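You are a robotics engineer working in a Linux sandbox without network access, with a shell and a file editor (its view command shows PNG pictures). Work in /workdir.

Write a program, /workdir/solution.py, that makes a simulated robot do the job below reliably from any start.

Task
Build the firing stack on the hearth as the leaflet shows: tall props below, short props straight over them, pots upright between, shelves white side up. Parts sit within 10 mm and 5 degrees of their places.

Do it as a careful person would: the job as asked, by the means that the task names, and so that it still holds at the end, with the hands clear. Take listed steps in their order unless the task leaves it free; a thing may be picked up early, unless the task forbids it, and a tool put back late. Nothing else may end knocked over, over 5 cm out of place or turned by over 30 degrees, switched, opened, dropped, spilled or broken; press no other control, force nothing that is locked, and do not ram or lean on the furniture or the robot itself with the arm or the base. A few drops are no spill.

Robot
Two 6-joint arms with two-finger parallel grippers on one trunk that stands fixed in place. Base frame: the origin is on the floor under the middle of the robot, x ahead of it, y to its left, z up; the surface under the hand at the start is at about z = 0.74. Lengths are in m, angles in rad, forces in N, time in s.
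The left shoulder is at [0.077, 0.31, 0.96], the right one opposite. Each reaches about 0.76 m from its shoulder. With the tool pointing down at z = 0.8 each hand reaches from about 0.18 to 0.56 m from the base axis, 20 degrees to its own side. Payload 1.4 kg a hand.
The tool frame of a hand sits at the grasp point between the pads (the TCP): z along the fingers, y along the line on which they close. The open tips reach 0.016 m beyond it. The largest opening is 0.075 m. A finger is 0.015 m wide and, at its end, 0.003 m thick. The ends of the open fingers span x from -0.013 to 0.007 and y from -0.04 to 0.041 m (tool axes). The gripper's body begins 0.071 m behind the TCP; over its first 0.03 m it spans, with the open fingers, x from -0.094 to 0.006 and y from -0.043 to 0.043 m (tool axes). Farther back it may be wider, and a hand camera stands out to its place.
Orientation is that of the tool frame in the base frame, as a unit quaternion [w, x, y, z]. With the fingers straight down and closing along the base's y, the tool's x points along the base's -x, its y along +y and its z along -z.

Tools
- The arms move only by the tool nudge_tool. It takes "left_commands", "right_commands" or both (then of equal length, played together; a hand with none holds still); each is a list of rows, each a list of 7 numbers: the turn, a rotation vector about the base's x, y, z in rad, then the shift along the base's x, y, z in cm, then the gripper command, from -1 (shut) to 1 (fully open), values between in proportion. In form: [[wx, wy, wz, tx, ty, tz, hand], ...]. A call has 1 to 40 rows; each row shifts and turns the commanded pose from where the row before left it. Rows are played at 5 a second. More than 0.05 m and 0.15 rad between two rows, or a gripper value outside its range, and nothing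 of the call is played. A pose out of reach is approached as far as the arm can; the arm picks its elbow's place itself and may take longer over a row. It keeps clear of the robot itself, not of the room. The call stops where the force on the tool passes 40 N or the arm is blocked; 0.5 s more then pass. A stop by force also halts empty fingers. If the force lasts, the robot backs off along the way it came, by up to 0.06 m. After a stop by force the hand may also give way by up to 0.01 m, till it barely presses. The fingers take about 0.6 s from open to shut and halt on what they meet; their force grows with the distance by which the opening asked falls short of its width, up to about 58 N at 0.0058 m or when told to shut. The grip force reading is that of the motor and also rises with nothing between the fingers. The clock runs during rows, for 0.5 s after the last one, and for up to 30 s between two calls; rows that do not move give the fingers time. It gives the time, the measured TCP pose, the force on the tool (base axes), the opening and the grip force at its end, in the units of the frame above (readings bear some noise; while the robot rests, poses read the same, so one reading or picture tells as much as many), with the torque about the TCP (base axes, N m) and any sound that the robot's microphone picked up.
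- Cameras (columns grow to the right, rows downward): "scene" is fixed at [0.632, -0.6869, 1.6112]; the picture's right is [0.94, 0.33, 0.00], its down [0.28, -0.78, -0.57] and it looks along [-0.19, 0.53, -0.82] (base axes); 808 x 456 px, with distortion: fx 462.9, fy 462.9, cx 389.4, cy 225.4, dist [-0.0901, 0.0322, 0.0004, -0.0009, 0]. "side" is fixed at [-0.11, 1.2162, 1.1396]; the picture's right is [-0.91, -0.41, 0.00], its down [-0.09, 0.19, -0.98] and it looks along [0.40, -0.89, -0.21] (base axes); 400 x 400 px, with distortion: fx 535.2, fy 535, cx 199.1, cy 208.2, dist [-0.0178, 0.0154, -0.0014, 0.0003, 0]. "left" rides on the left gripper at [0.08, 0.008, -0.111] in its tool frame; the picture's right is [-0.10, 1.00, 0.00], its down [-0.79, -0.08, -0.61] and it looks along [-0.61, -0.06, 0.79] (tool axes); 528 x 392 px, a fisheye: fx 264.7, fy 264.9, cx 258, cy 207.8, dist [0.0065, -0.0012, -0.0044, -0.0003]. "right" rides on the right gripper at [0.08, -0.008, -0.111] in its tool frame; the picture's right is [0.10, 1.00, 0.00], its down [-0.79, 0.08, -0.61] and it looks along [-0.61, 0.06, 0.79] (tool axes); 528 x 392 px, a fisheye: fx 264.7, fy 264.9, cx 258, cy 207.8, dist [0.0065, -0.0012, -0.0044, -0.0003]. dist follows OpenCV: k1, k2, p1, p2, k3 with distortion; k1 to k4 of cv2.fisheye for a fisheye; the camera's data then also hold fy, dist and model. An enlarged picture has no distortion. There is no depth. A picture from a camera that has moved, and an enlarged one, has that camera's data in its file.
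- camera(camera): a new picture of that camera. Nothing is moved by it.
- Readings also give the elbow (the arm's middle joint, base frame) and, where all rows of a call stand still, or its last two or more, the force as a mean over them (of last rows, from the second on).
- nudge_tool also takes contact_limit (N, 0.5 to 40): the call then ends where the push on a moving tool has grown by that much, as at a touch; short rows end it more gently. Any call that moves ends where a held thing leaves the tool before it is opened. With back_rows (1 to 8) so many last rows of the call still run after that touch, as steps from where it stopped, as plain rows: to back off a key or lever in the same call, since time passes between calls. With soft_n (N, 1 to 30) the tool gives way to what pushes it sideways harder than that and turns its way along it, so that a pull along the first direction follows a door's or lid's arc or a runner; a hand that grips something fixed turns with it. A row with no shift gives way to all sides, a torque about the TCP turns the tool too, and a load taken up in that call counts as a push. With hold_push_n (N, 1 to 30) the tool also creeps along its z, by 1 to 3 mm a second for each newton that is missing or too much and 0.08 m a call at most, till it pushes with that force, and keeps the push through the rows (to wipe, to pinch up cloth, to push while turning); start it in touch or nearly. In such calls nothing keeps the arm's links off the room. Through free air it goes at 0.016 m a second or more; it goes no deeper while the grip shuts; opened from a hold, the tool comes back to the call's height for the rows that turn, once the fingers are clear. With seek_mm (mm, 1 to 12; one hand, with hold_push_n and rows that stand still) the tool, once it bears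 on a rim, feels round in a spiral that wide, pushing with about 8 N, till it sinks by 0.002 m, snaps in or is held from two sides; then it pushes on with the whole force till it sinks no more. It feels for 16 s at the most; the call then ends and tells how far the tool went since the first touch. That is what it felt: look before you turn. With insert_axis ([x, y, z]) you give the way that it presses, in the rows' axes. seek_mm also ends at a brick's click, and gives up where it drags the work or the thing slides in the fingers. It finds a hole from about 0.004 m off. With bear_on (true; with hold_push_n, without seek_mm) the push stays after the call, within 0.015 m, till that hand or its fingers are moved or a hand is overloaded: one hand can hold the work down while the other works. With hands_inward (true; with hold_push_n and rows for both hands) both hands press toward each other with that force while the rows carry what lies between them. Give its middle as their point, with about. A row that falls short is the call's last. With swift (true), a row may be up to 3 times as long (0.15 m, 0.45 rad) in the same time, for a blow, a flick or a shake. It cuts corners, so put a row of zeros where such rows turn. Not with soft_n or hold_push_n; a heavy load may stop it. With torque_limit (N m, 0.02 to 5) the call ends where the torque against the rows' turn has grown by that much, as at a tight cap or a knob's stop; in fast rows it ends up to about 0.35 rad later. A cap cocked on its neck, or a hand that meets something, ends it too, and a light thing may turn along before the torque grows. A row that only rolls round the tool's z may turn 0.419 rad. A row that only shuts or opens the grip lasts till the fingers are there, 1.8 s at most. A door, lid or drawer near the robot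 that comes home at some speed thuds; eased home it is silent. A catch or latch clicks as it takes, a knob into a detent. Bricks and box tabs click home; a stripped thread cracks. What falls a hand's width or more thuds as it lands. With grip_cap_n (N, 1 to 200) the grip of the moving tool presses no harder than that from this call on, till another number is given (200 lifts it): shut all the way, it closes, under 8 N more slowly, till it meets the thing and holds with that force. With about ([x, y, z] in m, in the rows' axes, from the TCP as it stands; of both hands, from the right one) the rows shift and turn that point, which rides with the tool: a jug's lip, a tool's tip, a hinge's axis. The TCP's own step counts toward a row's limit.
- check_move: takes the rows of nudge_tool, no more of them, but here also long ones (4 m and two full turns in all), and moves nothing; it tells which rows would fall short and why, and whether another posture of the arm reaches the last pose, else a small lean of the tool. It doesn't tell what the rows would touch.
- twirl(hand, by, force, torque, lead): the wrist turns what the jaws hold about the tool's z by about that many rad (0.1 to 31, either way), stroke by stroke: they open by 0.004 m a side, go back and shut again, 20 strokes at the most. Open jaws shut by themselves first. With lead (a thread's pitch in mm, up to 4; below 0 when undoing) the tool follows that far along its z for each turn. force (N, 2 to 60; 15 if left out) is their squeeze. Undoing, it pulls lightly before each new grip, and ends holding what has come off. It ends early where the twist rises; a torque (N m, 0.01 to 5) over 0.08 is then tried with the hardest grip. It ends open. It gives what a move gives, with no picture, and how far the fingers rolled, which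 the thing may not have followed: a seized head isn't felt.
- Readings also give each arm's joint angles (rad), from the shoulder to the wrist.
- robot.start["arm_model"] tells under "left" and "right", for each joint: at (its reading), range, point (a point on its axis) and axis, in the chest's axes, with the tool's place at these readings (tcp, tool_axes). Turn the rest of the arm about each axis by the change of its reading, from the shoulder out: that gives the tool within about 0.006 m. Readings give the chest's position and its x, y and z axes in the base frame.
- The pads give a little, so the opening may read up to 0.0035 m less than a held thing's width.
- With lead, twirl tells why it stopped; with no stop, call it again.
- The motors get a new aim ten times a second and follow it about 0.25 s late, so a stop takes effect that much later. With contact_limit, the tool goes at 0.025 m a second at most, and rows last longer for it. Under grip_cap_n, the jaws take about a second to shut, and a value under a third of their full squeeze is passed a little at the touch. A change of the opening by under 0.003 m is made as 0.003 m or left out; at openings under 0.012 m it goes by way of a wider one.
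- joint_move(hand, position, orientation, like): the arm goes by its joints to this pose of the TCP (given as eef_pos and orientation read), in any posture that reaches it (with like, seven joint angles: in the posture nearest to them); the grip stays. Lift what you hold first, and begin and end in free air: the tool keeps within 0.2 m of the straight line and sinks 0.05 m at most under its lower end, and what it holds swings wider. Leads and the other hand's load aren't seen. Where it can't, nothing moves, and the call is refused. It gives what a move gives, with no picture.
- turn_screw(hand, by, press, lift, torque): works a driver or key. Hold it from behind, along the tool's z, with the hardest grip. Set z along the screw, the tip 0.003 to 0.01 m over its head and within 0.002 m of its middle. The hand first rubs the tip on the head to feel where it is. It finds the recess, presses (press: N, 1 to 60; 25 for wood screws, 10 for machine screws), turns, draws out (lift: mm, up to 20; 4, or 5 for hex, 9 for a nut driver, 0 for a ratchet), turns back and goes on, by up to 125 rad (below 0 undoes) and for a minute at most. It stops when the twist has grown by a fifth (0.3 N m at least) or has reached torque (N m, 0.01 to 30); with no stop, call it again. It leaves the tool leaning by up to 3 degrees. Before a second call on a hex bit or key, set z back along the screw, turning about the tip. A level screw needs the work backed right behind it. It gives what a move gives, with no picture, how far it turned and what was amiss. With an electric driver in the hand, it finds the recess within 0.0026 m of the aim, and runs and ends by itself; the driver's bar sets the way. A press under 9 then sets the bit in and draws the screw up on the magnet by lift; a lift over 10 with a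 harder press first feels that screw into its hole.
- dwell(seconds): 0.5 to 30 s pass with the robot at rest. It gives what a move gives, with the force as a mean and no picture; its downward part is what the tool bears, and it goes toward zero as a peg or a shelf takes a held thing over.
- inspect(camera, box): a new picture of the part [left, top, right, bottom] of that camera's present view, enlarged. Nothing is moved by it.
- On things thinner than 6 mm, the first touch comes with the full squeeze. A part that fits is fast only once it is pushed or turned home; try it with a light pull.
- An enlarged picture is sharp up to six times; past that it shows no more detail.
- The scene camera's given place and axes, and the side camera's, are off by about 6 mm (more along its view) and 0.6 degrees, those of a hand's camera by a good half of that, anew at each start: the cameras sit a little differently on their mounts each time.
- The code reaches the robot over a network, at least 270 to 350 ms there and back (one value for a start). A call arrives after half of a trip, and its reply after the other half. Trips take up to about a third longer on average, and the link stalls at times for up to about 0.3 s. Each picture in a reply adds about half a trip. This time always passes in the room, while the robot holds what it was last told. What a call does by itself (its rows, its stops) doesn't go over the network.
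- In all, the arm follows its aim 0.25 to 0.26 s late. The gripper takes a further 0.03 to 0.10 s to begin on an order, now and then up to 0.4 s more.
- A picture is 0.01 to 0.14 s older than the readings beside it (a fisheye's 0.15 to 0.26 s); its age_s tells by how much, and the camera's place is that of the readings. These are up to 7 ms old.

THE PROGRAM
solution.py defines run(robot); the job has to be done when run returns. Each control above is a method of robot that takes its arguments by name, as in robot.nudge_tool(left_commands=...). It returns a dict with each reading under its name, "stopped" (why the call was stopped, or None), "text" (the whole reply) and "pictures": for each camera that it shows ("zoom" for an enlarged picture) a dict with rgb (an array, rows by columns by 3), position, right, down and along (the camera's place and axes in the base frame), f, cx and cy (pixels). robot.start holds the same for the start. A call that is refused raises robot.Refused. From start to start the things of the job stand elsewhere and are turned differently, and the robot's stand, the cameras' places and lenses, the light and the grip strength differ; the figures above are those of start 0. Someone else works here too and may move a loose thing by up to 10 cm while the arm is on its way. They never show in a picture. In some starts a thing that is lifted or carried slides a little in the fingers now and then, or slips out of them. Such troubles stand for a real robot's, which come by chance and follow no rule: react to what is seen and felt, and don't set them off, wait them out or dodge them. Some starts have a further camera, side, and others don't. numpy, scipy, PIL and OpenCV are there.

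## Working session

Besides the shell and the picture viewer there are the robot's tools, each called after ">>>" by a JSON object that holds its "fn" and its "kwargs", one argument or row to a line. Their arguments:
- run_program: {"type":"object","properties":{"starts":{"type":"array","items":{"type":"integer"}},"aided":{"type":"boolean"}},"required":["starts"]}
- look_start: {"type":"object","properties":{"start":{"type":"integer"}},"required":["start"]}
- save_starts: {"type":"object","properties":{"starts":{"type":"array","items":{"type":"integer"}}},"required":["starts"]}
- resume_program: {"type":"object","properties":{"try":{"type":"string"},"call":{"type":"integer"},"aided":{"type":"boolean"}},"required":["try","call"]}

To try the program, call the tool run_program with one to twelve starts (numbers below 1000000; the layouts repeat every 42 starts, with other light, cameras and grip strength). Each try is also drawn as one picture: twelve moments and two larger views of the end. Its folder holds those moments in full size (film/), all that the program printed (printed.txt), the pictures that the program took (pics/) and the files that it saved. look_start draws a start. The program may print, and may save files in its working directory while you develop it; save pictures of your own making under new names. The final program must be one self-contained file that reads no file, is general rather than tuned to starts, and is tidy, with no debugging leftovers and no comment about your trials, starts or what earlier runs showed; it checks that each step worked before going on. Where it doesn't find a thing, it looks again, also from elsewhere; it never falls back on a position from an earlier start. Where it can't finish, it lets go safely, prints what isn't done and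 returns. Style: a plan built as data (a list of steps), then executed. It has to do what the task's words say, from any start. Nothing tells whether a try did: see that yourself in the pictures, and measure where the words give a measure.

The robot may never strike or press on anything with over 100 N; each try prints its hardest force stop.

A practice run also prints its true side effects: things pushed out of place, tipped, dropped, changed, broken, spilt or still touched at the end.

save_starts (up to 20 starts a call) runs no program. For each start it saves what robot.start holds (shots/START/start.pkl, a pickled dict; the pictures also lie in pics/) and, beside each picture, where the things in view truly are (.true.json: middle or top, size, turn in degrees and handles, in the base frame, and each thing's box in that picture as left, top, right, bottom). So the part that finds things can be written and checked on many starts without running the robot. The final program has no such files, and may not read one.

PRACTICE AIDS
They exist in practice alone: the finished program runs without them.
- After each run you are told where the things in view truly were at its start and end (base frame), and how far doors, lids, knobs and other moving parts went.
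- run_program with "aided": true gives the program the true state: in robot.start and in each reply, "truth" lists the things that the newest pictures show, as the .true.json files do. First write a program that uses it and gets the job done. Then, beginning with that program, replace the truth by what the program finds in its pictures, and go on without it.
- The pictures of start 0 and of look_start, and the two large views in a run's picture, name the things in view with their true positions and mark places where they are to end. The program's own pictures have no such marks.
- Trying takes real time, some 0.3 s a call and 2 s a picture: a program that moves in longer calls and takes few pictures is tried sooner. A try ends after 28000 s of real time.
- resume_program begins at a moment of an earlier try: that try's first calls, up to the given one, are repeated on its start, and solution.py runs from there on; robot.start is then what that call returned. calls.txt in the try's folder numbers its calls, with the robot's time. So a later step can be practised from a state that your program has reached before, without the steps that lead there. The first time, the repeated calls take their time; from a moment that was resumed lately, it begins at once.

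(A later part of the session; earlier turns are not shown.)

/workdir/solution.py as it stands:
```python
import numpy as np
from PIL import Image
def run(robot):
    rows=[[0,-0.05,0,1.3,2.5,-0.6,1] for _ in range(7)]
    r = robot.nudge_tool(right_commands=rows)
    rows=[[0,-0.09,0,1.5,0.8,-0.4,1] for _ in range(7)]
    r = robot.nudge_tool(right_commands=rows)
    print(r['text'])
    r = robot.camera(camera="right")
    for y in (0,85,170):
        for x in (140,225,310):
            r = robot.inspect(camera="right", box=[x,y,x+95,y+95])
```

View /workdir/pics/m.png

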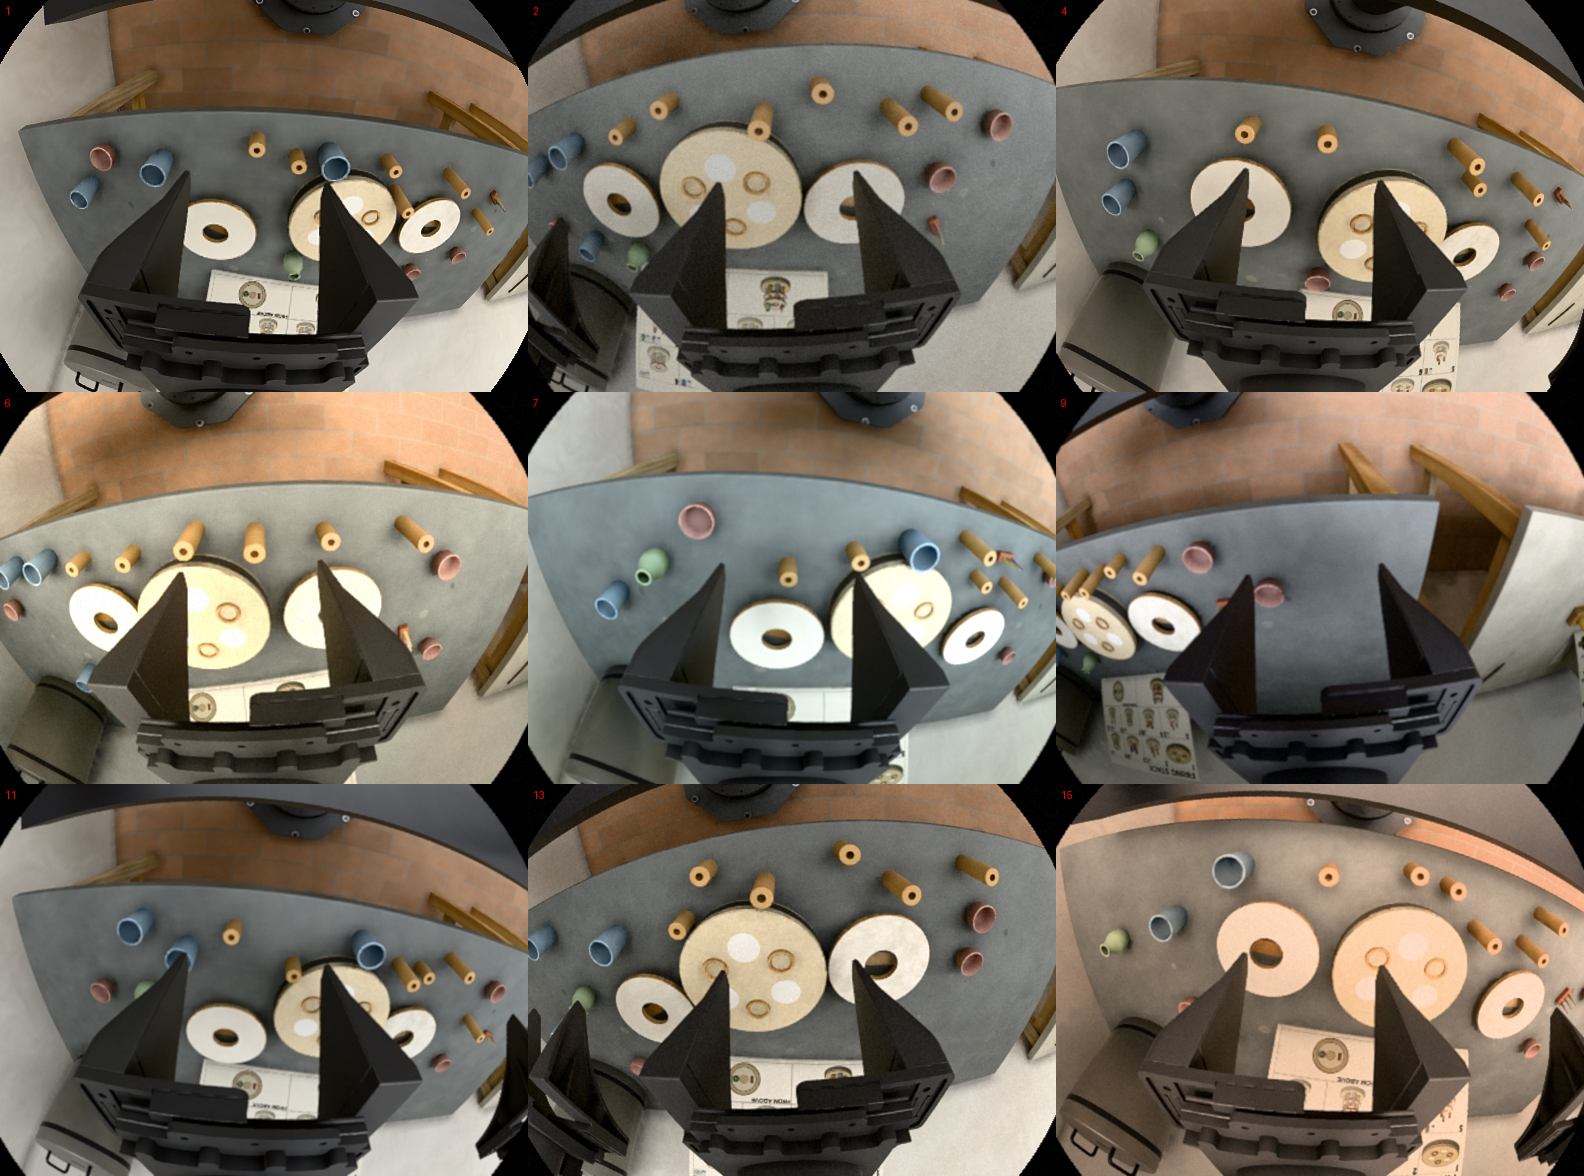

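```bash
cd /workdir; cat > dev/base.py <<'EOF'
import numpy as np, pickle
from scipy.spatial.transform import Rotation as Rot
np.set_printoptions(precision=4,suppress=True,linewidth=160)
def tool_rot(yaw,pitch,roll=0.):
    return Rot.from_euler('ZYX',[yaw,-pitch,roll]).as_matrix()@np.diag([-1.,1,-1])
def qmat(q): return Rot.from_quat([q[1],q[2],q[3],q[0]]).as_matrix()
def rv(R): return Rot.from_matrix(R).as_rotvec()
class A:
    def __init__(s,robot,h,log):
        s.robot=robot;s.h=h;r=robot.start;s.p=np.array(r[h+'_eef_pos']);s.R=qmat(r[h+'_orientation']);s.g=1.;s.log=log
    def go(s,p=None,R=None,g=None,step=.03,hold=0,**kw):
        p=s.p if p is None else np.array(p,float);R=s.R if R is None else R
        if g is not None:s.g=g
        w=rv(R@s.R.T);d=p-s.p
        n=int(max(1,np.ceil(np.linalg.norm(d)/step),np.ceil(np.linalg.norm(w)/.12)))
        rows=[[*(w/n),*(d/n*100),s.g]]*n+[[0,0,0,0,0,0,s.g]]*hold
        rows=[[float(x) for x in r] for r in rows]
        r=s.robot.nudge_tool(**{s.h+'_commands':rows},**kw)
        s.p=p;s.R=R;s.r=r
        s.pm=np.array(r[s.h+'_eef_pos']);s.Rm=qmat(r[s.h+'_orientation'])
        s.log.append(('go',s.h,p,R,s.g,r))
        print(s.h,'cmd',p,'err mm',np.round((s.pm-p)*1e3,1),'deg',np.round(np.degrees(rv(s.Rm@R.T)),1),'F',r[s.h+'_contact_force'],'w',r[s.h+'_width'],r[s.h+'_finger_force'],r['stopped'] or '')
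        return r
    def shot(s,cam=None,box=None,tag=''):
        cam=cam or s.h
        r=s.robot.camera(camera=cam) if box is None else s.robot.inspect(camera=cam,box=[int(b) for b in box])
        p=r['pictures'][cam if box is None else 'zoom']
        s.log.append(('pic',cam,p,tag,getattr(s,'r',None),r.get('truth')))
        return p
def project(c,P):
    d=np.asarray(P,float)-c['position'];x=d@c['right'];y=d@c['down'];z=d@c['along']
    m=c.get('model');fy=c.get('fy',c['f'])
    if m=='fisheye':
        r=np.hypot(x,y)+1e-12;t=np.arctan2(r,z);k=c['dist'];t2=t*t
        s=t*(1+t2*(k[0]+t2*(k[1]+t2*(k[2]+t2*k[3]))))/r;u,v=x*s,y*s
    else:
        u,v=x/z,y/z
        if m=='radial':
            k=c['dist'];r2=u*u+v*v;s=1+r2*(k[0]+r2*(k[1]+r2*k[4]))
            u,v=u*s+2*k[2]*u*v+k[3]*(r2+2*u*u),v*s+k[2]*(r2+2*v*v)+2*k[3]*u*v
    return np.stack([c['cx']+c['f']*u,c['cy']+fy*v],-1)
EOF
cat > dev/e1.py <<'EOF'
def run(robot):
    log=[];R=A(robot,'right',log);L=A(robot,'left',log);d=np.radians
    R.go();R.go(hold=3)
    R.go([.40,-.10,.95],tool_rot(d(25),d(20)),hold=2)
    for dv in ([1,0,0],[0,1,0],[0,0,-1]):
        for k in (1,1,1,1,2,-1,-1,-1,-1,-2): R.go(R.p+np.array(dv)*k*1e-3)
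    R.shot()
    R.go([.43,-.03,.90],tool_rot(d(30),d(20)),hold=2); R.shot(); R.shot(box=[150,50,370,270])
    R.go([.43,-.03,.90],tool_rot(d(30),d(40)),hold=2); R.shot()
    R.go([.40,-.25,.95],tool_rot(d(0),d(10)),hold=2); R.shot()
    # side views of the parts
    R.go([.40,-.45,.88],tool_rot(d(-25),d(35)),hold=2); c=R.shot()
    for P in ([.421,-.507,.771],[.568,-.367,.756],[.475,-.376,.77]):
        u,v=project(c,P); u=np.clip(u,70,458);v=np.clip(v,70,320);R.shot(box=[u-70,v-70,u+70,v+70])
    R.go([.40,-.40,.98],tool_rot(d(0),d(0)),hold=2); R.shot()
    L.go([.53,.38,.86],tool_rot(d(10),d(40)),hold=2); c=L.shot()
    u,v=project(c,[.592,.385,.765]);L.shot(box=[u-50,v-50,u+50,v+50])
    # one hand looks at the other
    L.go([.40,.30,1.0],tool_rot(0,d(20)),hold=2)
    L.go([.36,.12,1.0],tool_rot(0,d(20)),hold=2)
    R.go([.36,-.14,1.05],tool_rot(d(90),d(50)),hold=2); R.shot(); R.shot(box=[100,0,420,300])
    L.go([.36,.12,1.0],tool_rot(d(-90),d(0)),hold=2); R.shot(); R.shot(box=[100,0,420,300])
    L.go(g=-1,hold=4); R.shot(box=[100,0,420,300]); L.shot()
    pickle.dump(log,open('log.pkl','wb'))
EOF
cat dev/base.py dev/e1.py > solution.py
```

```text
(no output)
```

>>> {"fn": "run_program", "kwargs": {
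  "starts": [0],
  "aided": true
}}

```text
start 0: the program ran to its end; ended at 77 s after 62 calls; force stops 0; side effects: none; picture: runs/005_start0/film.png
truly, at the start (base frame, m): tall kiln prop middle [0.329, 0.054, 0.777], turned -98.0 degrees; raw blue beaker middle [0.303, -0.019, 0.77], turned 114.0 degrees; tall kiln prop middle [0.283, 0.244, 0.777], turned -96.0 degrees; raw blue beaker middle [0.315, -0.306, 0.77], turned -15.0 degrees; tall kiln prop middle [0.327, 0.358, 0.777], turned -52.0 degrees; raw blue beaker middle [0.475, -0.376, 0.77], turned 133.0 degrees; kiln shelf middle [0.474, 0.194, 0.759], turned -120.0 degrees; short kiln prop middle [0.315, 0.133, 0.762], turned -112.0 degrees; raw pink bowl middle [0.411, 0.364, 0.756], turned 73.0 degrees; short kiln prop middle [0.354, -0.112, 0.762], turned -90.0 degrees; raw pink bowl middle [0.438, 0.469, 0.756], turned -86.0 degrees; short kiln prop middle [0.285, -0.185, 0.762], turned 16.0 degrees; raw pink bowl middle [0.568, -0.367, 0.756], turned 18.0 degrees; kiln shelf middle [0.485, -0.192, 0.759], turned -103.0 degrees; raw green vase middle [0.421, -0.507, 0.771], turned -38.0 degrees; cone pack middle [0.592, 0.385, 0.765], turned 125.0 degrees
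truly, at the end (base frame, m): tall kiln prop middle [0.329, 0.054, 0.777], turned -98.0 degrees; raw blue beaker middle [0.303, -0.019, 0.77], turned 114.0 degrees; tall kiln prop middle [0.283, 0.244, 0.777], turned -96.0 degrees; raw blue beaker middle [0.315, -0.306, 0.77], turned -15.0 degrees; tall kiln prop middle [0.327, 0.358, 0.777], turned -52.0 degrees; raw blue beaker middle [0.475, -0.376, 0.77], turned 133.0 degrees; kiln shelf middle [0.474, 0.194, 0.759], turned -120.0 degrees; short kiln prop middle [0.315, 0.133, 0.762], turned -112.0 degrees; raw pink bowl middle [0.411, 0.364, 0.756], turned 73.0 degrees; short kiln prop middle [0.354, -0.112, 0.762], turned -90.0 degrees; raw pink bowl middle [0.438, 0.469, 0.756], turned -86.0 degrees; short kiln prop middle [0.285, -0.185, 0.762], turned 16.0 degrees; raw pink bowl middle [0.568, -0.367, 0.756], turned 18.0 degrees; kiln shelf middle [0.485, -0.192, 0.759], turned -103.0 degrees; raw green vase middle [0.421, -0.507, 0.771], turned -38.0 degrees; cone pack middle [0.592, 0.385, 0.765], turned 125.0 degrees
4, -0.2] w 0.0752 0.1 
right cmd [ 0.4   -0.098  0.95 ] err mm [-0.2  1.1 -0.9] deg [ 0.1  0.2 -0.1] F [0.8, 0.4, 0.1] w 0.0752 0.2 
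right cmd [ 0.4  -0.1   0.95] err mm [-0.5  0.9 -2.3] deg [-0.   0.4 -0. ] F [-0.3, -0.2, -0.8] w 0.0752 0.0 
right cmd [ 0.4   -0.1    0.949] err mm [ 0.1  0.2 -1. ] deg [ 0.   0.3 -0.1] F [2.5, 2.1, 1.3] w 0.0752 0.2 
right cmd [ 0.4   -0.1    0.948] err mm [ 0.3  0.7 -0.5] deg [ 0.   0.2 -0.1] F [0.9, 0.4, 0.4] w 0.0752 0.0 
right cmd [ 0.4   -0.1    0.947] err mm [0.3 0.7 0.5] deg [ 0.   0.2 -0.1] F [0.5, 0.6, 1.0] w 0.0752 0.0 
right cmd [ 0.4   -0.1    0.946] err mm [0.1 0.6 0. ] deg [-0.1  0.3 -0. ] F [0.2, 0.6, -0.3] w 0.0752 0.0 
right cmd [ 0.4   -0.1    0.944] err mm [0.1 1.5 1.1] deg [ 0.1  0.1 -0.1] F [-0.2, 1.0, 0.9] w 0.0752 0.1 
right cmd [ 0.4   -0.1    0.945] err mm [0.3 1.1 0.1] deg [ 0.1  0.1 -0.1] F [1.1, 0.4, -0.7] w 0.0752 0.0 
right cmd [ 0.4   -0.1    0.946] err mm [ 0.3  1.1 -0.7] deg [ 0.1  0.1 -0.1] F [0.6, 1.1, 0.3] w 0.0752 0.2 
right cmd [ 0.4   -0.1    0.947] err mm [ 0.4  0.6 -2. ] deg [ 0.   0.1 -0. ] F [0.3, 0.3, 0.1] w 0.0752 0.0 
right cmd [ 0.4   -0.1    0.948] err mm [-0.1 -0.1 -2.7] deg [-0.1  0.3 -0.1] F [0.1, -0.4, -0.1] w 0.0752 0.0 
right cmd [ 0.4  -0.1   0.95] err mm [-0.4 -0.5 -3.1] deg [-0.1  0.4 -0.1] F [-2.6, -1.5, -1.1] w 0.0752 0.0 
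right cmd [ 0.43 -0.03  0.9 ] err mm [-2.  -4.9  1.7] deg [ 0.   0.1 -0.2] F [-0.3, -0.5, -0.1] w 0.0752 0.0 
right cmd [ 0.43 -0.03  0.9 ] err mm [-0.1 -1.9 -1.6] deg [-0.2  0.5 -0.2] F [0.3, 0.2, -0.8] w 0.0752 0.0 
right cmd [ 0.4  -0.25  0.95] err mm [-0.8 -2.2  0. ] deg [ 0.1 -0.4 -0.2] F [-0.7, 0.0, -0.3] w 0.0752 0.0 
right cmd [ 0.4  -0.45  0.88] err mm [2.3 0.7 2.1] deg [-0.1 -0.3  0.2] F [1.3, -0.7, 0.0] w 0.0752 0.0 
right cmd [ 0.4  -0.4   0.98] err mm [ 1.7 -1.1  0.3] deg [ 0.  -0.5 -0.6] F [-0.1, -0.1, 0.2] w 0.0752 0.0 
left cmd [0.53 0.38 0.86] err mm [-6.1  2.7 -1.3] deg [-0.3  0.6 -0.2] F [-0.6, -0.6, 0.3] w 0.0752 0.1 
left cmd [0.4 0.3 1. ] err mm [ 0.7  1.1 -4. ] deg [-0.   0.3  0.1] F [-0.9, 1.6, -0.6] w 0.0752 0.1 
left cmd [0.36 0.12 1.  ] err mm [-1.4 -0.3 -2.7] deg [-0.3 -0.  -0.1] F [0.2, 0.7, 0.0] w 0.0752 0.0 
right cmd [ 0.36 -0.14  1.05] err mm [-0.2 -3.   1.2] deg [-0.6  0.  -0.3] F [-0.6, 0.5, -0.5] w 0.0752 0.1 
left cmd [0.36 0.12 1.  ] err mm [ 0.2  1.  -0.2] deg [0.  0.  0.3] F [-1.1, 1.4, -1.6] w 0.0752 0.0 
left cmd [0.36 0.12 1.  ] err mm [ 0.8  0.4 -1.6] deg [-0.1 -0.1  0.2] F [1.2, -0.2, 1.2] w 0.0 41.5
```

```bash
cd /workdir; head -32 runs/005_start0/printed.txt | cut -c1-110; ls runs/005_start0; cat > dev/sheet.py <<'EOF'
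import sys,pickle,numpy as np,cv2
def sheet(ims,out,cols=3,w=528,labels=None):
    cells=[]
    for i,im in enumerate(ims):
        s=w/max(im.shape[1],1); im=cv2.resize(im,(w,int(im.shape[0]*s)),interpolation=cv2.INTER_AREA if s<1 else cv2.INTER_CUBIC).copy()
        cv2.putText(im,str(labels[i] if labels else i),(5,18),0,.55,(255,0,0),2); cells.append(im)
    rows=[]
    for j in range(0,len(cells),cols):
        cs=cells[j:j+cols];h=max(c.shape[0] for c in cs)
        R=np.zeros((h,w*cols,3),np.uint8)
        for i,c in enumerate(cs):R[:c.shape[0],i*w:(i+1)*w]=c
        rows.append(R)
    cv2.imwrite(out,np.vstack(rows)[:,:,::-1])
EOF
python3 -c "
import sys;sys.path.insert(0,'dev')
from sheet import *
log=pickle.load(open('runs/005_start0/log.pkl','rb'))
P=[e[2]['rgb'] for e in log if e[0]=='pic']
print(len(P))
sheet(P[:9],'pics/a.png');sheet(P[9:],'pics/b.png')
"
```

```text
right cmd [ 0.2859 -0.1716  1.0205] err mm [0.1 0.  0. ] deg [ 0.   0.  -0.1] F [-0.2, 0.5, 0.4] w 0.0752 0.1 
right cmd [ 0.2859 -0.1716  1.0205] err mm [0.1 0.  0. ] deg [ 0.   0.  -0.1] F [-0.2, -0.1, 0.3] w 0.0752 0.0
right cmd [ 0.4  -0.1   0.95] err mm [-1.9 -1.1  1.5] deg [ 0.3 -0.1 -0.6] F [0.9, 1.2, 0.4] w 0.0752 0.0 
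right cmd [ 0.401 -0.1    0.95 ] err mm [-2.7 -1.3  1. ] deg [ 0.3  0.  -0.6] F [-0.1, -0.2, -0.3] w 0.0752 0.
right cmd [ 0.402 -0.1    0.95 ] err mm [-1.9 -1.8 -0.6] deg [ 0.   0.1 -0.5] F [-2.8, -1.8, -1.1] w 0.0752 0.
right cmd [ 0.403 -0.1    0.95 ] err mm [-1.1 -0.7 -0.1] deg [ 0.1 -0.  -0.4] F [0.8, 0.7, -0.3] w 0.0752 0.1 
right cmd [ 0.404 -0.1    0.95 ] err mm [-2.4 -0.2 -0.1] deg [ 0.1 -0.  -0.2] F [0.0, 0.0, 0.3] w 0.0752 0.0 
right cmd [ 0.406 -0.1    0.95 ] err mm [-1.8  0.3  0.5] deg [ 0.1 -0.1 -0.2] F [-0.8, -0.7, -0.4] w 0.0752 0.
right cmd [ 0.405 -0.1    0.95 ] err mm [-0.6  0.1  0.6] deg [ 0.1 -0.1 -0.2] F [1.5, 0.1, 0.2] w 0.0752 0.0 
right cmd [ 0.404 -0.1    0.95 ] err mm [0.2 0.4 0.7] deg [ 0.1 -0.1 -0.2] F [0.0, 1.0, -0.1] w 0.0752 0.0 
right cmd [ 0.403 -0.1    0.95 ] err mm [0.8 0.5 0.8] deg [ 0.1 -0.2 -0.2] F [0.8, 0.7, 0.6] w 0.0752 0.0 
right cmd [ 0.402 -0.1    0.95 ] err mm [1.5 0.1 0.3] deg [ 0.1 -0.1 -0.2] F [1.0, -0.6, 0.2] w 0.0752 0.1 
right cmd [ 0.4  -0.1   0.95] err mm [ 0.8 -0.7 -1.7] deg [-0.1  0.3 -0.1] F [0.7, -0.3, 0.6] w 0.0752 0.1 
right cmd [ 0.4   -0.099  0.95 ] err mm [ 0.  -1.6 -1.4] deg [-0.1  0.3 -0.1] F [0.3, 0.3, -0.2] w 0.0752 0.1 
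right cmd [ 0.4   -0.098  0.95 ] err mm [-0.3 -2.1 -1.5] deg [-0.1  0.3 -0.1] F [0.5, 0.4, 0.1] w 0.0752 0.1 
right cmd [ 0.4   -0.097  0.95 ] err mm [-0.8 -2.2 -1.5] deg [-0.1  0.3 -0. ] F [-0.1, -0.9, -0.1] w 0.0752 0.
right cmd [ 0.4   -0.096  0.95 ] err mm [-1.4 -1.8 -1.3] deg [-0.   0.3 -0. ] F [-0.2, -0.4, 0.5] w 0.0752 0.2
right cmd [ 0.4   -0.094  0.95 ] err mm [-0.3 -1.   0. ] deg [0.1 0.1 0. ] F [-2.7, -1.8, -0.7] w 0.0752 0.0 
right cmd [ 0.4   -0.095  0.95 ] err mm [-0.1 -0.3  0.5] deg [ 0.2 -0.   0. ] F [1.4, 0.9, 0.0] w 0.0752 0.1 
right cmd [ 0.4   -0.096  0.95 ] err mm [0.1 0.3 0.4] deg [ 0.2  0.1 -0.1] F [0.5, 0.3, 0.2] w 0.0752 0.0 
right cmd [ 0.4   -0.097  0.95 ] err mm [0.3 0.8 0.4] deg [ 0.2  0.1 -0.1] F [0.9, 0.4, -0.2] w 0.0752 0.1 
right cmd [ 0.4   -0.098  0.95 ] err mm [-0.2  1.1 -0.9] deg [ 0.1  0.2 -0.1] F [0.8, 0.4, 0.1] w 0.0752 0.2 
right cmd [ 0.4  -0.1   0.95] err mm [-0.5  0.9 -2.3] deg [-0.   0.4 -0. ] F [-0.3, -0.2, -0.8] w 0.0752 0.0 
right cmd [ 0.4   -0.1    0.949] err mm [ 0.1  0.2 -1. ] deg [ 0.   0.3 -0.1] F [2.5, 2.1, 1.3] w 0.0752 0.2 
right cmd [ 0.4   -0.1    0.948] err mm [ 0.3  0.7 -0.5] deg [ 0.   0.2 -0.1] F [0.9, 0.4, 0.4] w 0.0752 0.0 
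right cmd [ 0.4   -0.1    0.947] err mm [0.3 0.7 0.5] deg [ 0.   0.2 -0.1] F [0.5, 0.6, 1.0] w 0.0752 0.0 
right cmd [ 0.4   -0.1    0.946] err mm [0.1 0.6 0. ] deg [-0.1  0.3 -0. ] F [0.2, 0.6, -0.3] w 0.0752 0.0 
right cmd [ 0.4   -0.1    0.944] err mm [0.1 1.5 1.1] deg [ 0.1  0.1 -0.1] F [-0.2, 1.0, 0.9] w 0.0752 0.1 
right cmd [ 0.4   -0.1    0.945] err mm [0.3 1.1 0.1] deg [ 0.1  0.1 -0.1] F [1.1, 0.4, -0.7] w 0.0752 0.0 
right cmd [ 0.4   -0.1    0.946] err mm [ 0.3  1.1 -0.7] deg [ 0.1  0.1 -0.1] F [0.6, 1.1, 0.3] w 0.0752 0.2 
right cmd [ 0.4   -0.1    0.947] err mm [ 0.4  0.6 -2. ] deg [ 0.   0.1 -0. ] F [0.3, 0.3, 0.1] w 0.0752 0.0 
right cmd [ 0.4   -0.1    0.948] err mm [-0.1 -0.1 -2.7] deg [-0.1  0.3 -0.1] F [0.1, -0.4, -0.1] w 0.0752 0.0
calls.txt
film
film.png
log.pkl
pics
printed.txt
solution.py
18
```

View /workdir/pics/a.png

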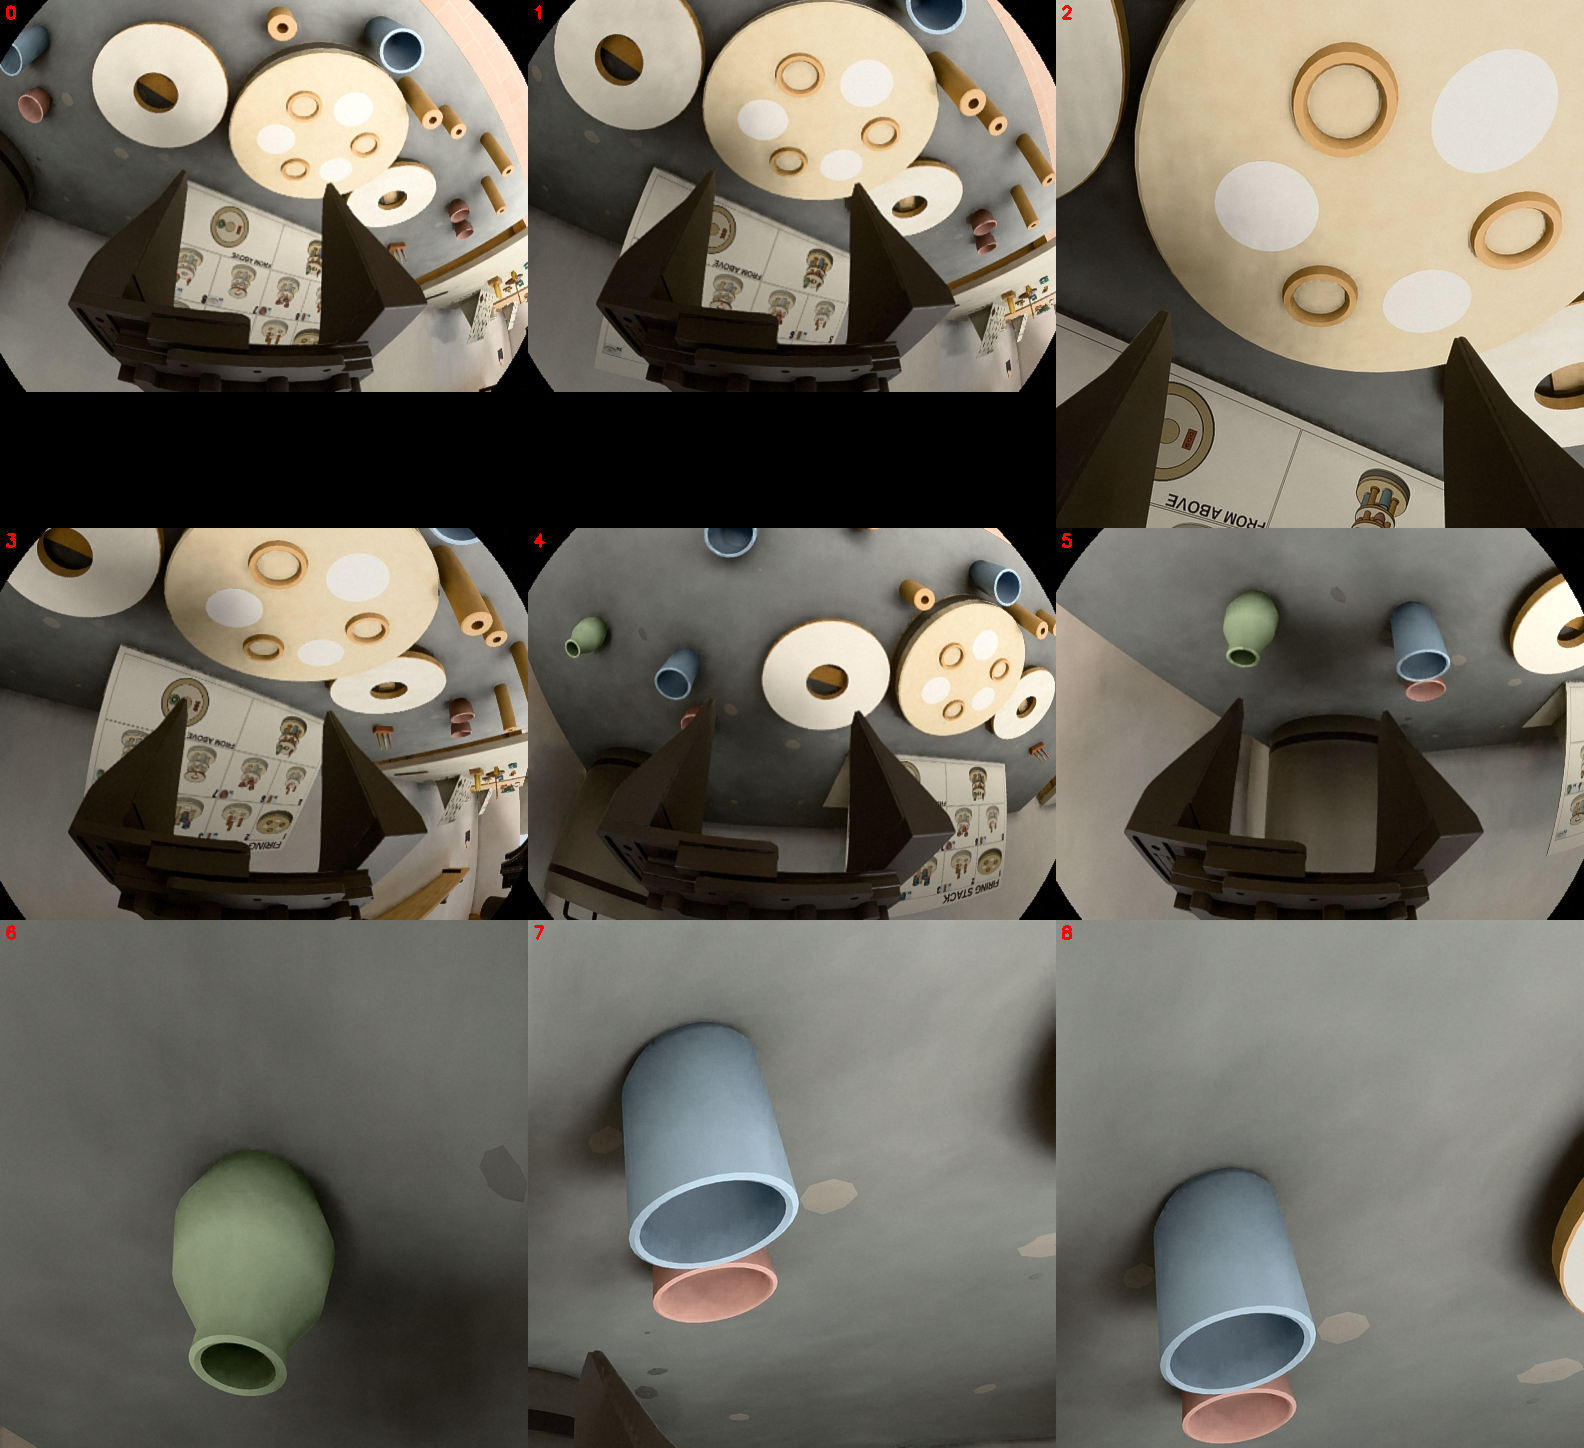

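View /workdir/pics/b.png

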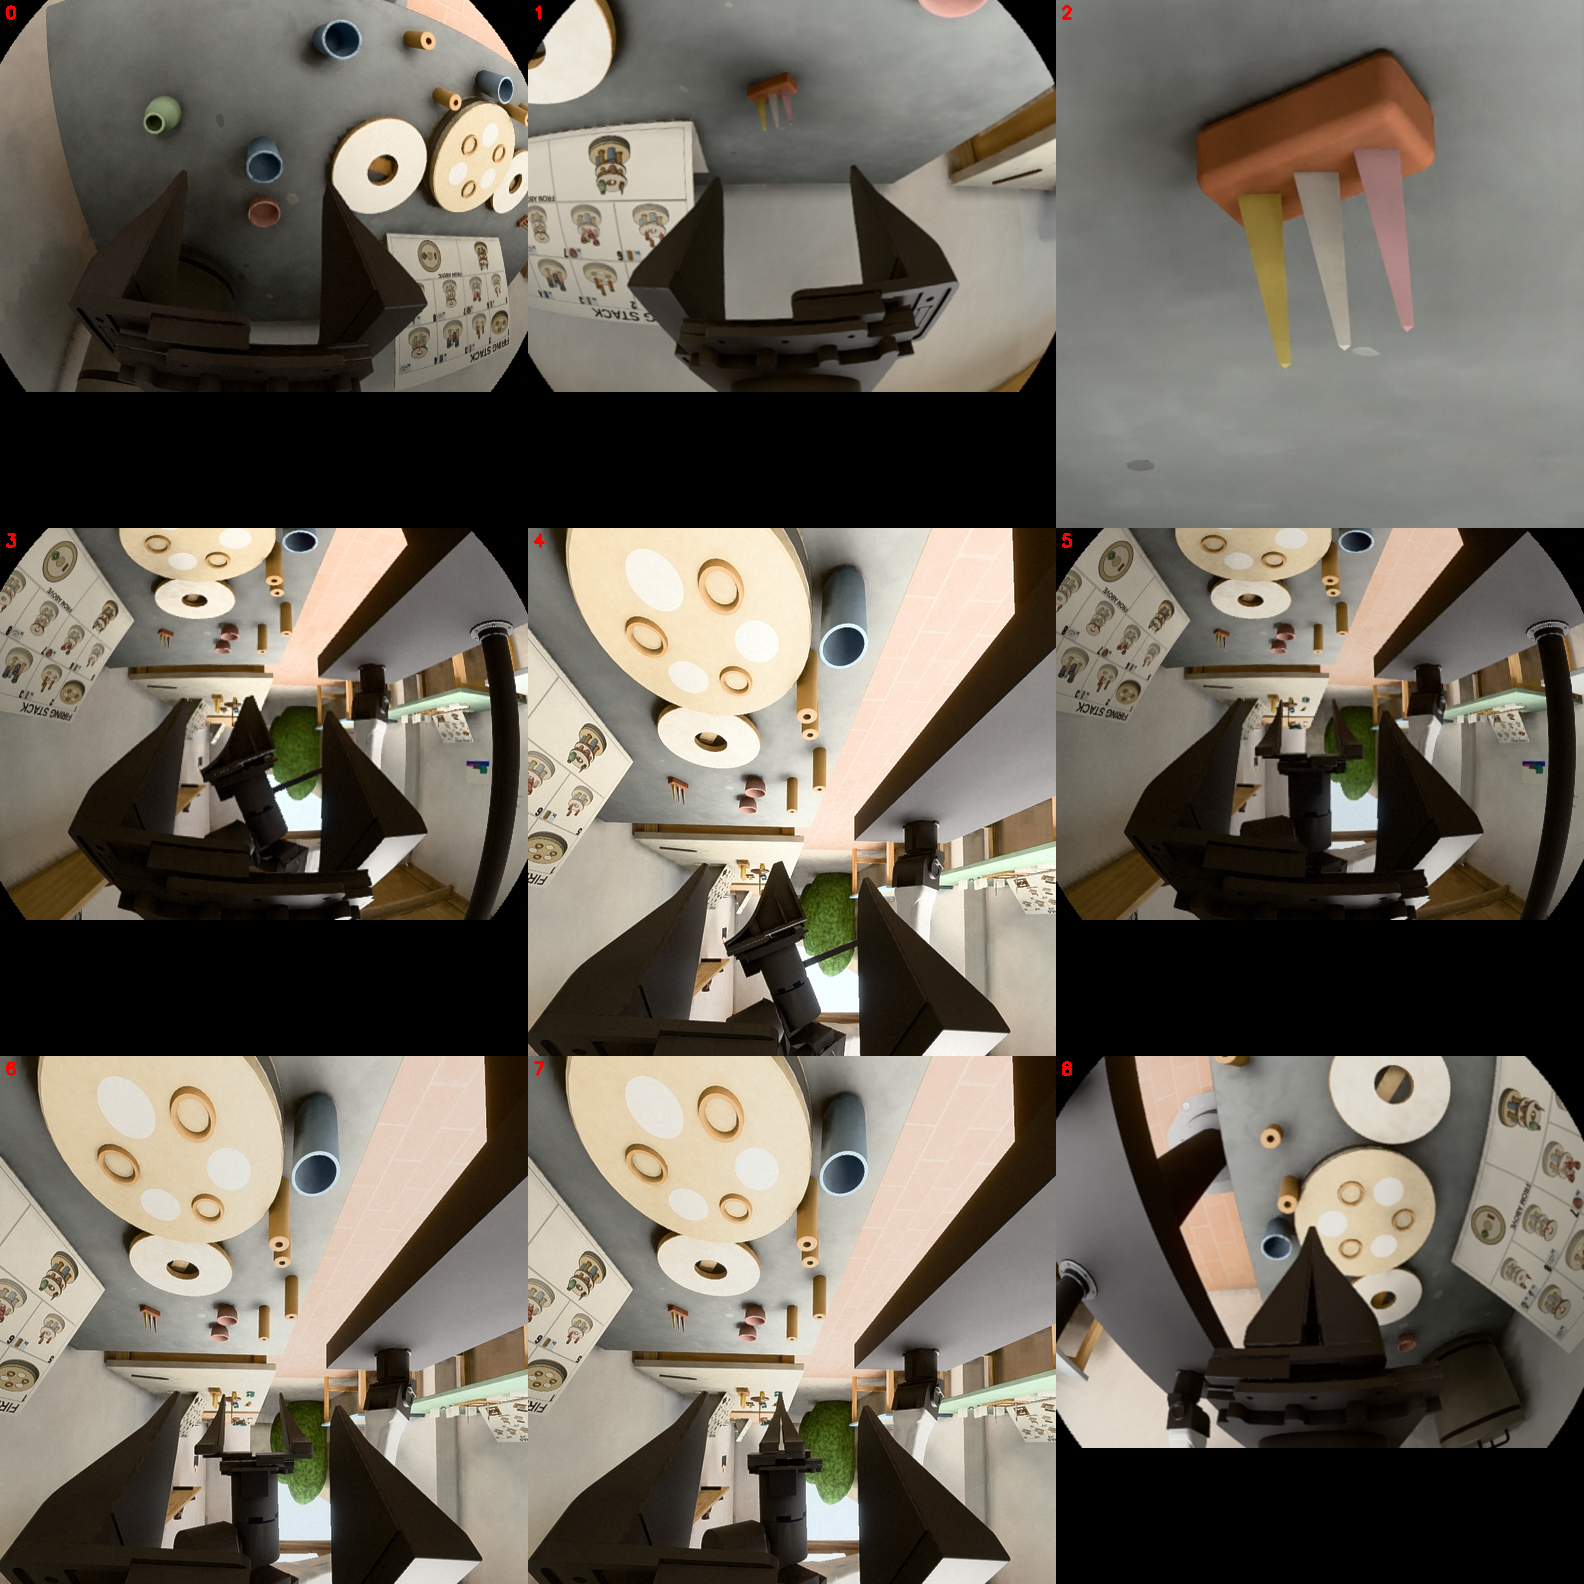

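```bash
cd /workdir; cat > dev/e2.py <<'EOF'
def run(robot):
    log=[];R=A(robot,'right',log);L=A(robot,'left',log);d=np.radians
    side=robot.start['pictures']['side'];scene=robot.start['pictures']['scene']
    def z(cam,P,h):
        c=robot.start['pictures'][cam];u,v=project(c,P);L.shot(cam,[u-h,v-h,u+h,v+h])
    R.go([.30,-.42,1.02],tool_rot(0,0))
    L.go([.35,.45,1.08],tool_rot(d(31),0),hold=2); z('side',[.35,.45,1.13],50); z('side',[.35,.45,1.19],100)
    L.go([.35,.45,1.08],tool_rot(d(-59),0),hold=2); z('side',[.35,.45,1.13],50); z('side',[.35,.45,1.19],100)
    L.go(g=-1,hold=4); z('side',[.35,.45,1.13],50)
    L.go([.30,.3,1.05],tool_rot(0,0),g=1,hold=2)
    for P in ([.438,.469,.756],[.327,.358,.777],[.592,.385,.765],[.474,.194,.759],[.45,0,.77],[.421,-.507,.771],[.315,-.306,.77]): z('side',P,34)
    for P in ([.438,.469,.756],[.45,0,.78],[.485,-.192,.759],[.421,-.507,.771],[.315,-.306,.77],[.568,-.367,.756]): z('scene',P,40 if P[1] not in (0,-.192) else 55)
    # the leaflet's last panels
    R.go([.45,-.1,1.0],tool_rot(0,d(30)),hold=2)
    R.go([.52,-.04,.90],tool_rot(0,d(35)),hold=2); R.shot()
    R.go([.52,0.0,.93],tool_rot(0,d(50)),hold=2); R.shot(); R.shot(box=[190,20,330,160])
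    R.go([.52,.14,.93],tool_rot(0,d(50)),hold=2); R.shot(); R.shot(box=[190,20,330,160])
    pickle.dump(log,open('log.pkl','wb'))
EOF
cat dev/base.py dev/e2.py > solution.py
```

```text
(no output)
```

>>> {"fn": "run_program", "kwargs": {
  "starts": [0],
  "aided": true
}}

```text
start 0: the program crashed; ended at 5 s after 4 calls; force stops 0; side effects: none; picture: runs/006_start0/film.png
truly, at the start (base frame, m): tall kiln prop middle [0.329, 0.054, 0.777], turned -98.0 degrees; raw blue beaker middle [0.303, -0.019, 0.77], turned 114.0 degrees; tall kiln prop middle [0.283, 0.244, 0.777], turned -96.0 degrees; raw blue beaker middle [0.315, -0.306, 0.77], turned -15.0 degrees; tall kiln prop middle [0.327, 0.358, 0.777], turned -52.0 degrees; raw blue beaker middle [0.475, -0.376, 0.77], turned 133.0 degrees; kiln shelf middle [0.474, 0.194, 0.759], turned -120.0 degrees; short kiln prop middle [0.315, 0.133, 0.762], turned -112.0 degrees; raw pink bowl middle [0.411, 0.364, 0.756], turned 73.0 degrees; short kiln prop middle [0.354, -0.112, 0.762], turned -90.0 degrees; raw pink bowl middle [0.438, 0.469, 0.756], turned -86.0 degrees; short kiln prop middle [0.285, -0.185, 0.762], turned 16.0 degrees; raw pink bowl middle [0.568, -0.367, 0.756], turned 18.0 degrees; kiln shelf middle [0.485, -0.192, 0.759], turned -103.0 degrees; raw green vase middle [0.421, -0.507, 0.771], turned -38.0 degrees; cone pack middle [0.592, 0.385, 0.765], turned 125.0 degrees
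truly, at the end (base frame, m): tall kiln prop middle [0.329, 0.054, 0.777], turned -98.0 degrees; raw blue beaker middle [0.303, -0.019, 0.77], turned 114.0 degrees; tall kiln prop middle [0.283, 0.244, 0.777], turned -96.0 degrees; raw blue beaker middle [0.315, -0.306, 0.77], turned -15.0 degrees; tall kiln prop middle [0.327, 0.358, 0.777], turned -52.0 degrees; raw blue beaker middle [0.475, -0.376, 0.77], turned 133.0 degrees; kiln shelf middle [0.474, 0.194, 0.759], turned -120.0 degrees; short kiln prop middle [0.315, 0.133, 0.762], turned -112.0 degrees; raw pink bowl middle [0.411, 0.364, 0.756], turned 73.0 degrees; short kiln prop middle [0.354, -0.112, 0.762], turned -90.0 degrees; raw pink bowl middle [0.438, 0.469, 0.756], turned -86.0 degrees; short kiln prop middle [0.285, -0.185, 0.762], turned 16.0 degrees; raw pink bowl middle [0.568, -0.367, 0.756], turned 18.0 degrees; kiln shelf middle [0.485, -0.192, 0.759], turned -103.0 degrees; raw green vase middle [0.421, -0.507, 0.771], turned -38.0 degrees; cone pack middle [0.592, 0.385, 0.765], turned 125.0 degrees
right cmd [ 0.3  -0.42  1.02] err mm [-1.8 -0.7 -0.1] deg [-0.5  0.2 -0.5] F [-2.2, 0.6, -0.8] w 0.0752 0.1 
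left cmd [0.35 0.45 1.08] err mm [-39.6   2.6 -52.8] deg [  0.5  -0.1 -14.8] F [-0.7, -0.6, -0.8] w 0.0752 0.0 
Traceback (most recent call last):
  File "solution.py", line 48, in run
    L.go([.35,.45,1.08],tool_rot(d(31),0),hold=2); z('side',[.35,.45,1.13],50); z('side',[.35,.45,1.19],100)
                                                                                ~^^^^^^^^^^^^^^^^^^^^^^^^^^^
  File "solution.py", line 46, in z
    c=robot.start['pictures'][cam];u,v=project(c,P);L.shot(cam,[u-h,v-h,u+h,v+h])
                                                    ~~~~~~^^^^^^^^^^^^^^^^^^^^^^^
  File "solution.py", line 26, in shot
    r=s.robot.camera(camera=cam) if box is None else s.robot.inspect(camera=cam,box=[int(b) for b in box])
                                                     ~~~~~~~~~~~~~~~^^^^^^^^^^^^^^^^^^^^^^^^^^^^^^^^^^^^^^
Refused: -39 is not a number from 0 to 400
```

```bash
cd /workdir; python3 -c "
import sys;sys.path.insert(0,'dev')
from sheet import *
log=pickle.load(open('runs/006_start0/log.pkl','rb'))
P=[e[2]['rgb'] for e in log if e[0]=='pic']
print(len(P))
g=lambda im:(255*(im/255.)**.55).astype(np.uint8)
sheet([g(p) for p in P[:5]],'pics/a.png',w=600);sheet(P[5:12],'pics/b.png',cols=4,w=400);sheet(P[18:],'pics/c.png')
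"
```

```text
Traceback (most recent call last):
  File "<string>", line 4, in <module>
    log=pickle.load(open('runs/006_start0/log.pkl','rb'))
                    ~~~~^^^^^^^^^^^^^^^^^^^^^^^^^^^^^^^^
FileNotFoundError: [Errno 2] No such file or directory: 'runs/006_start0/log.pkl'
```

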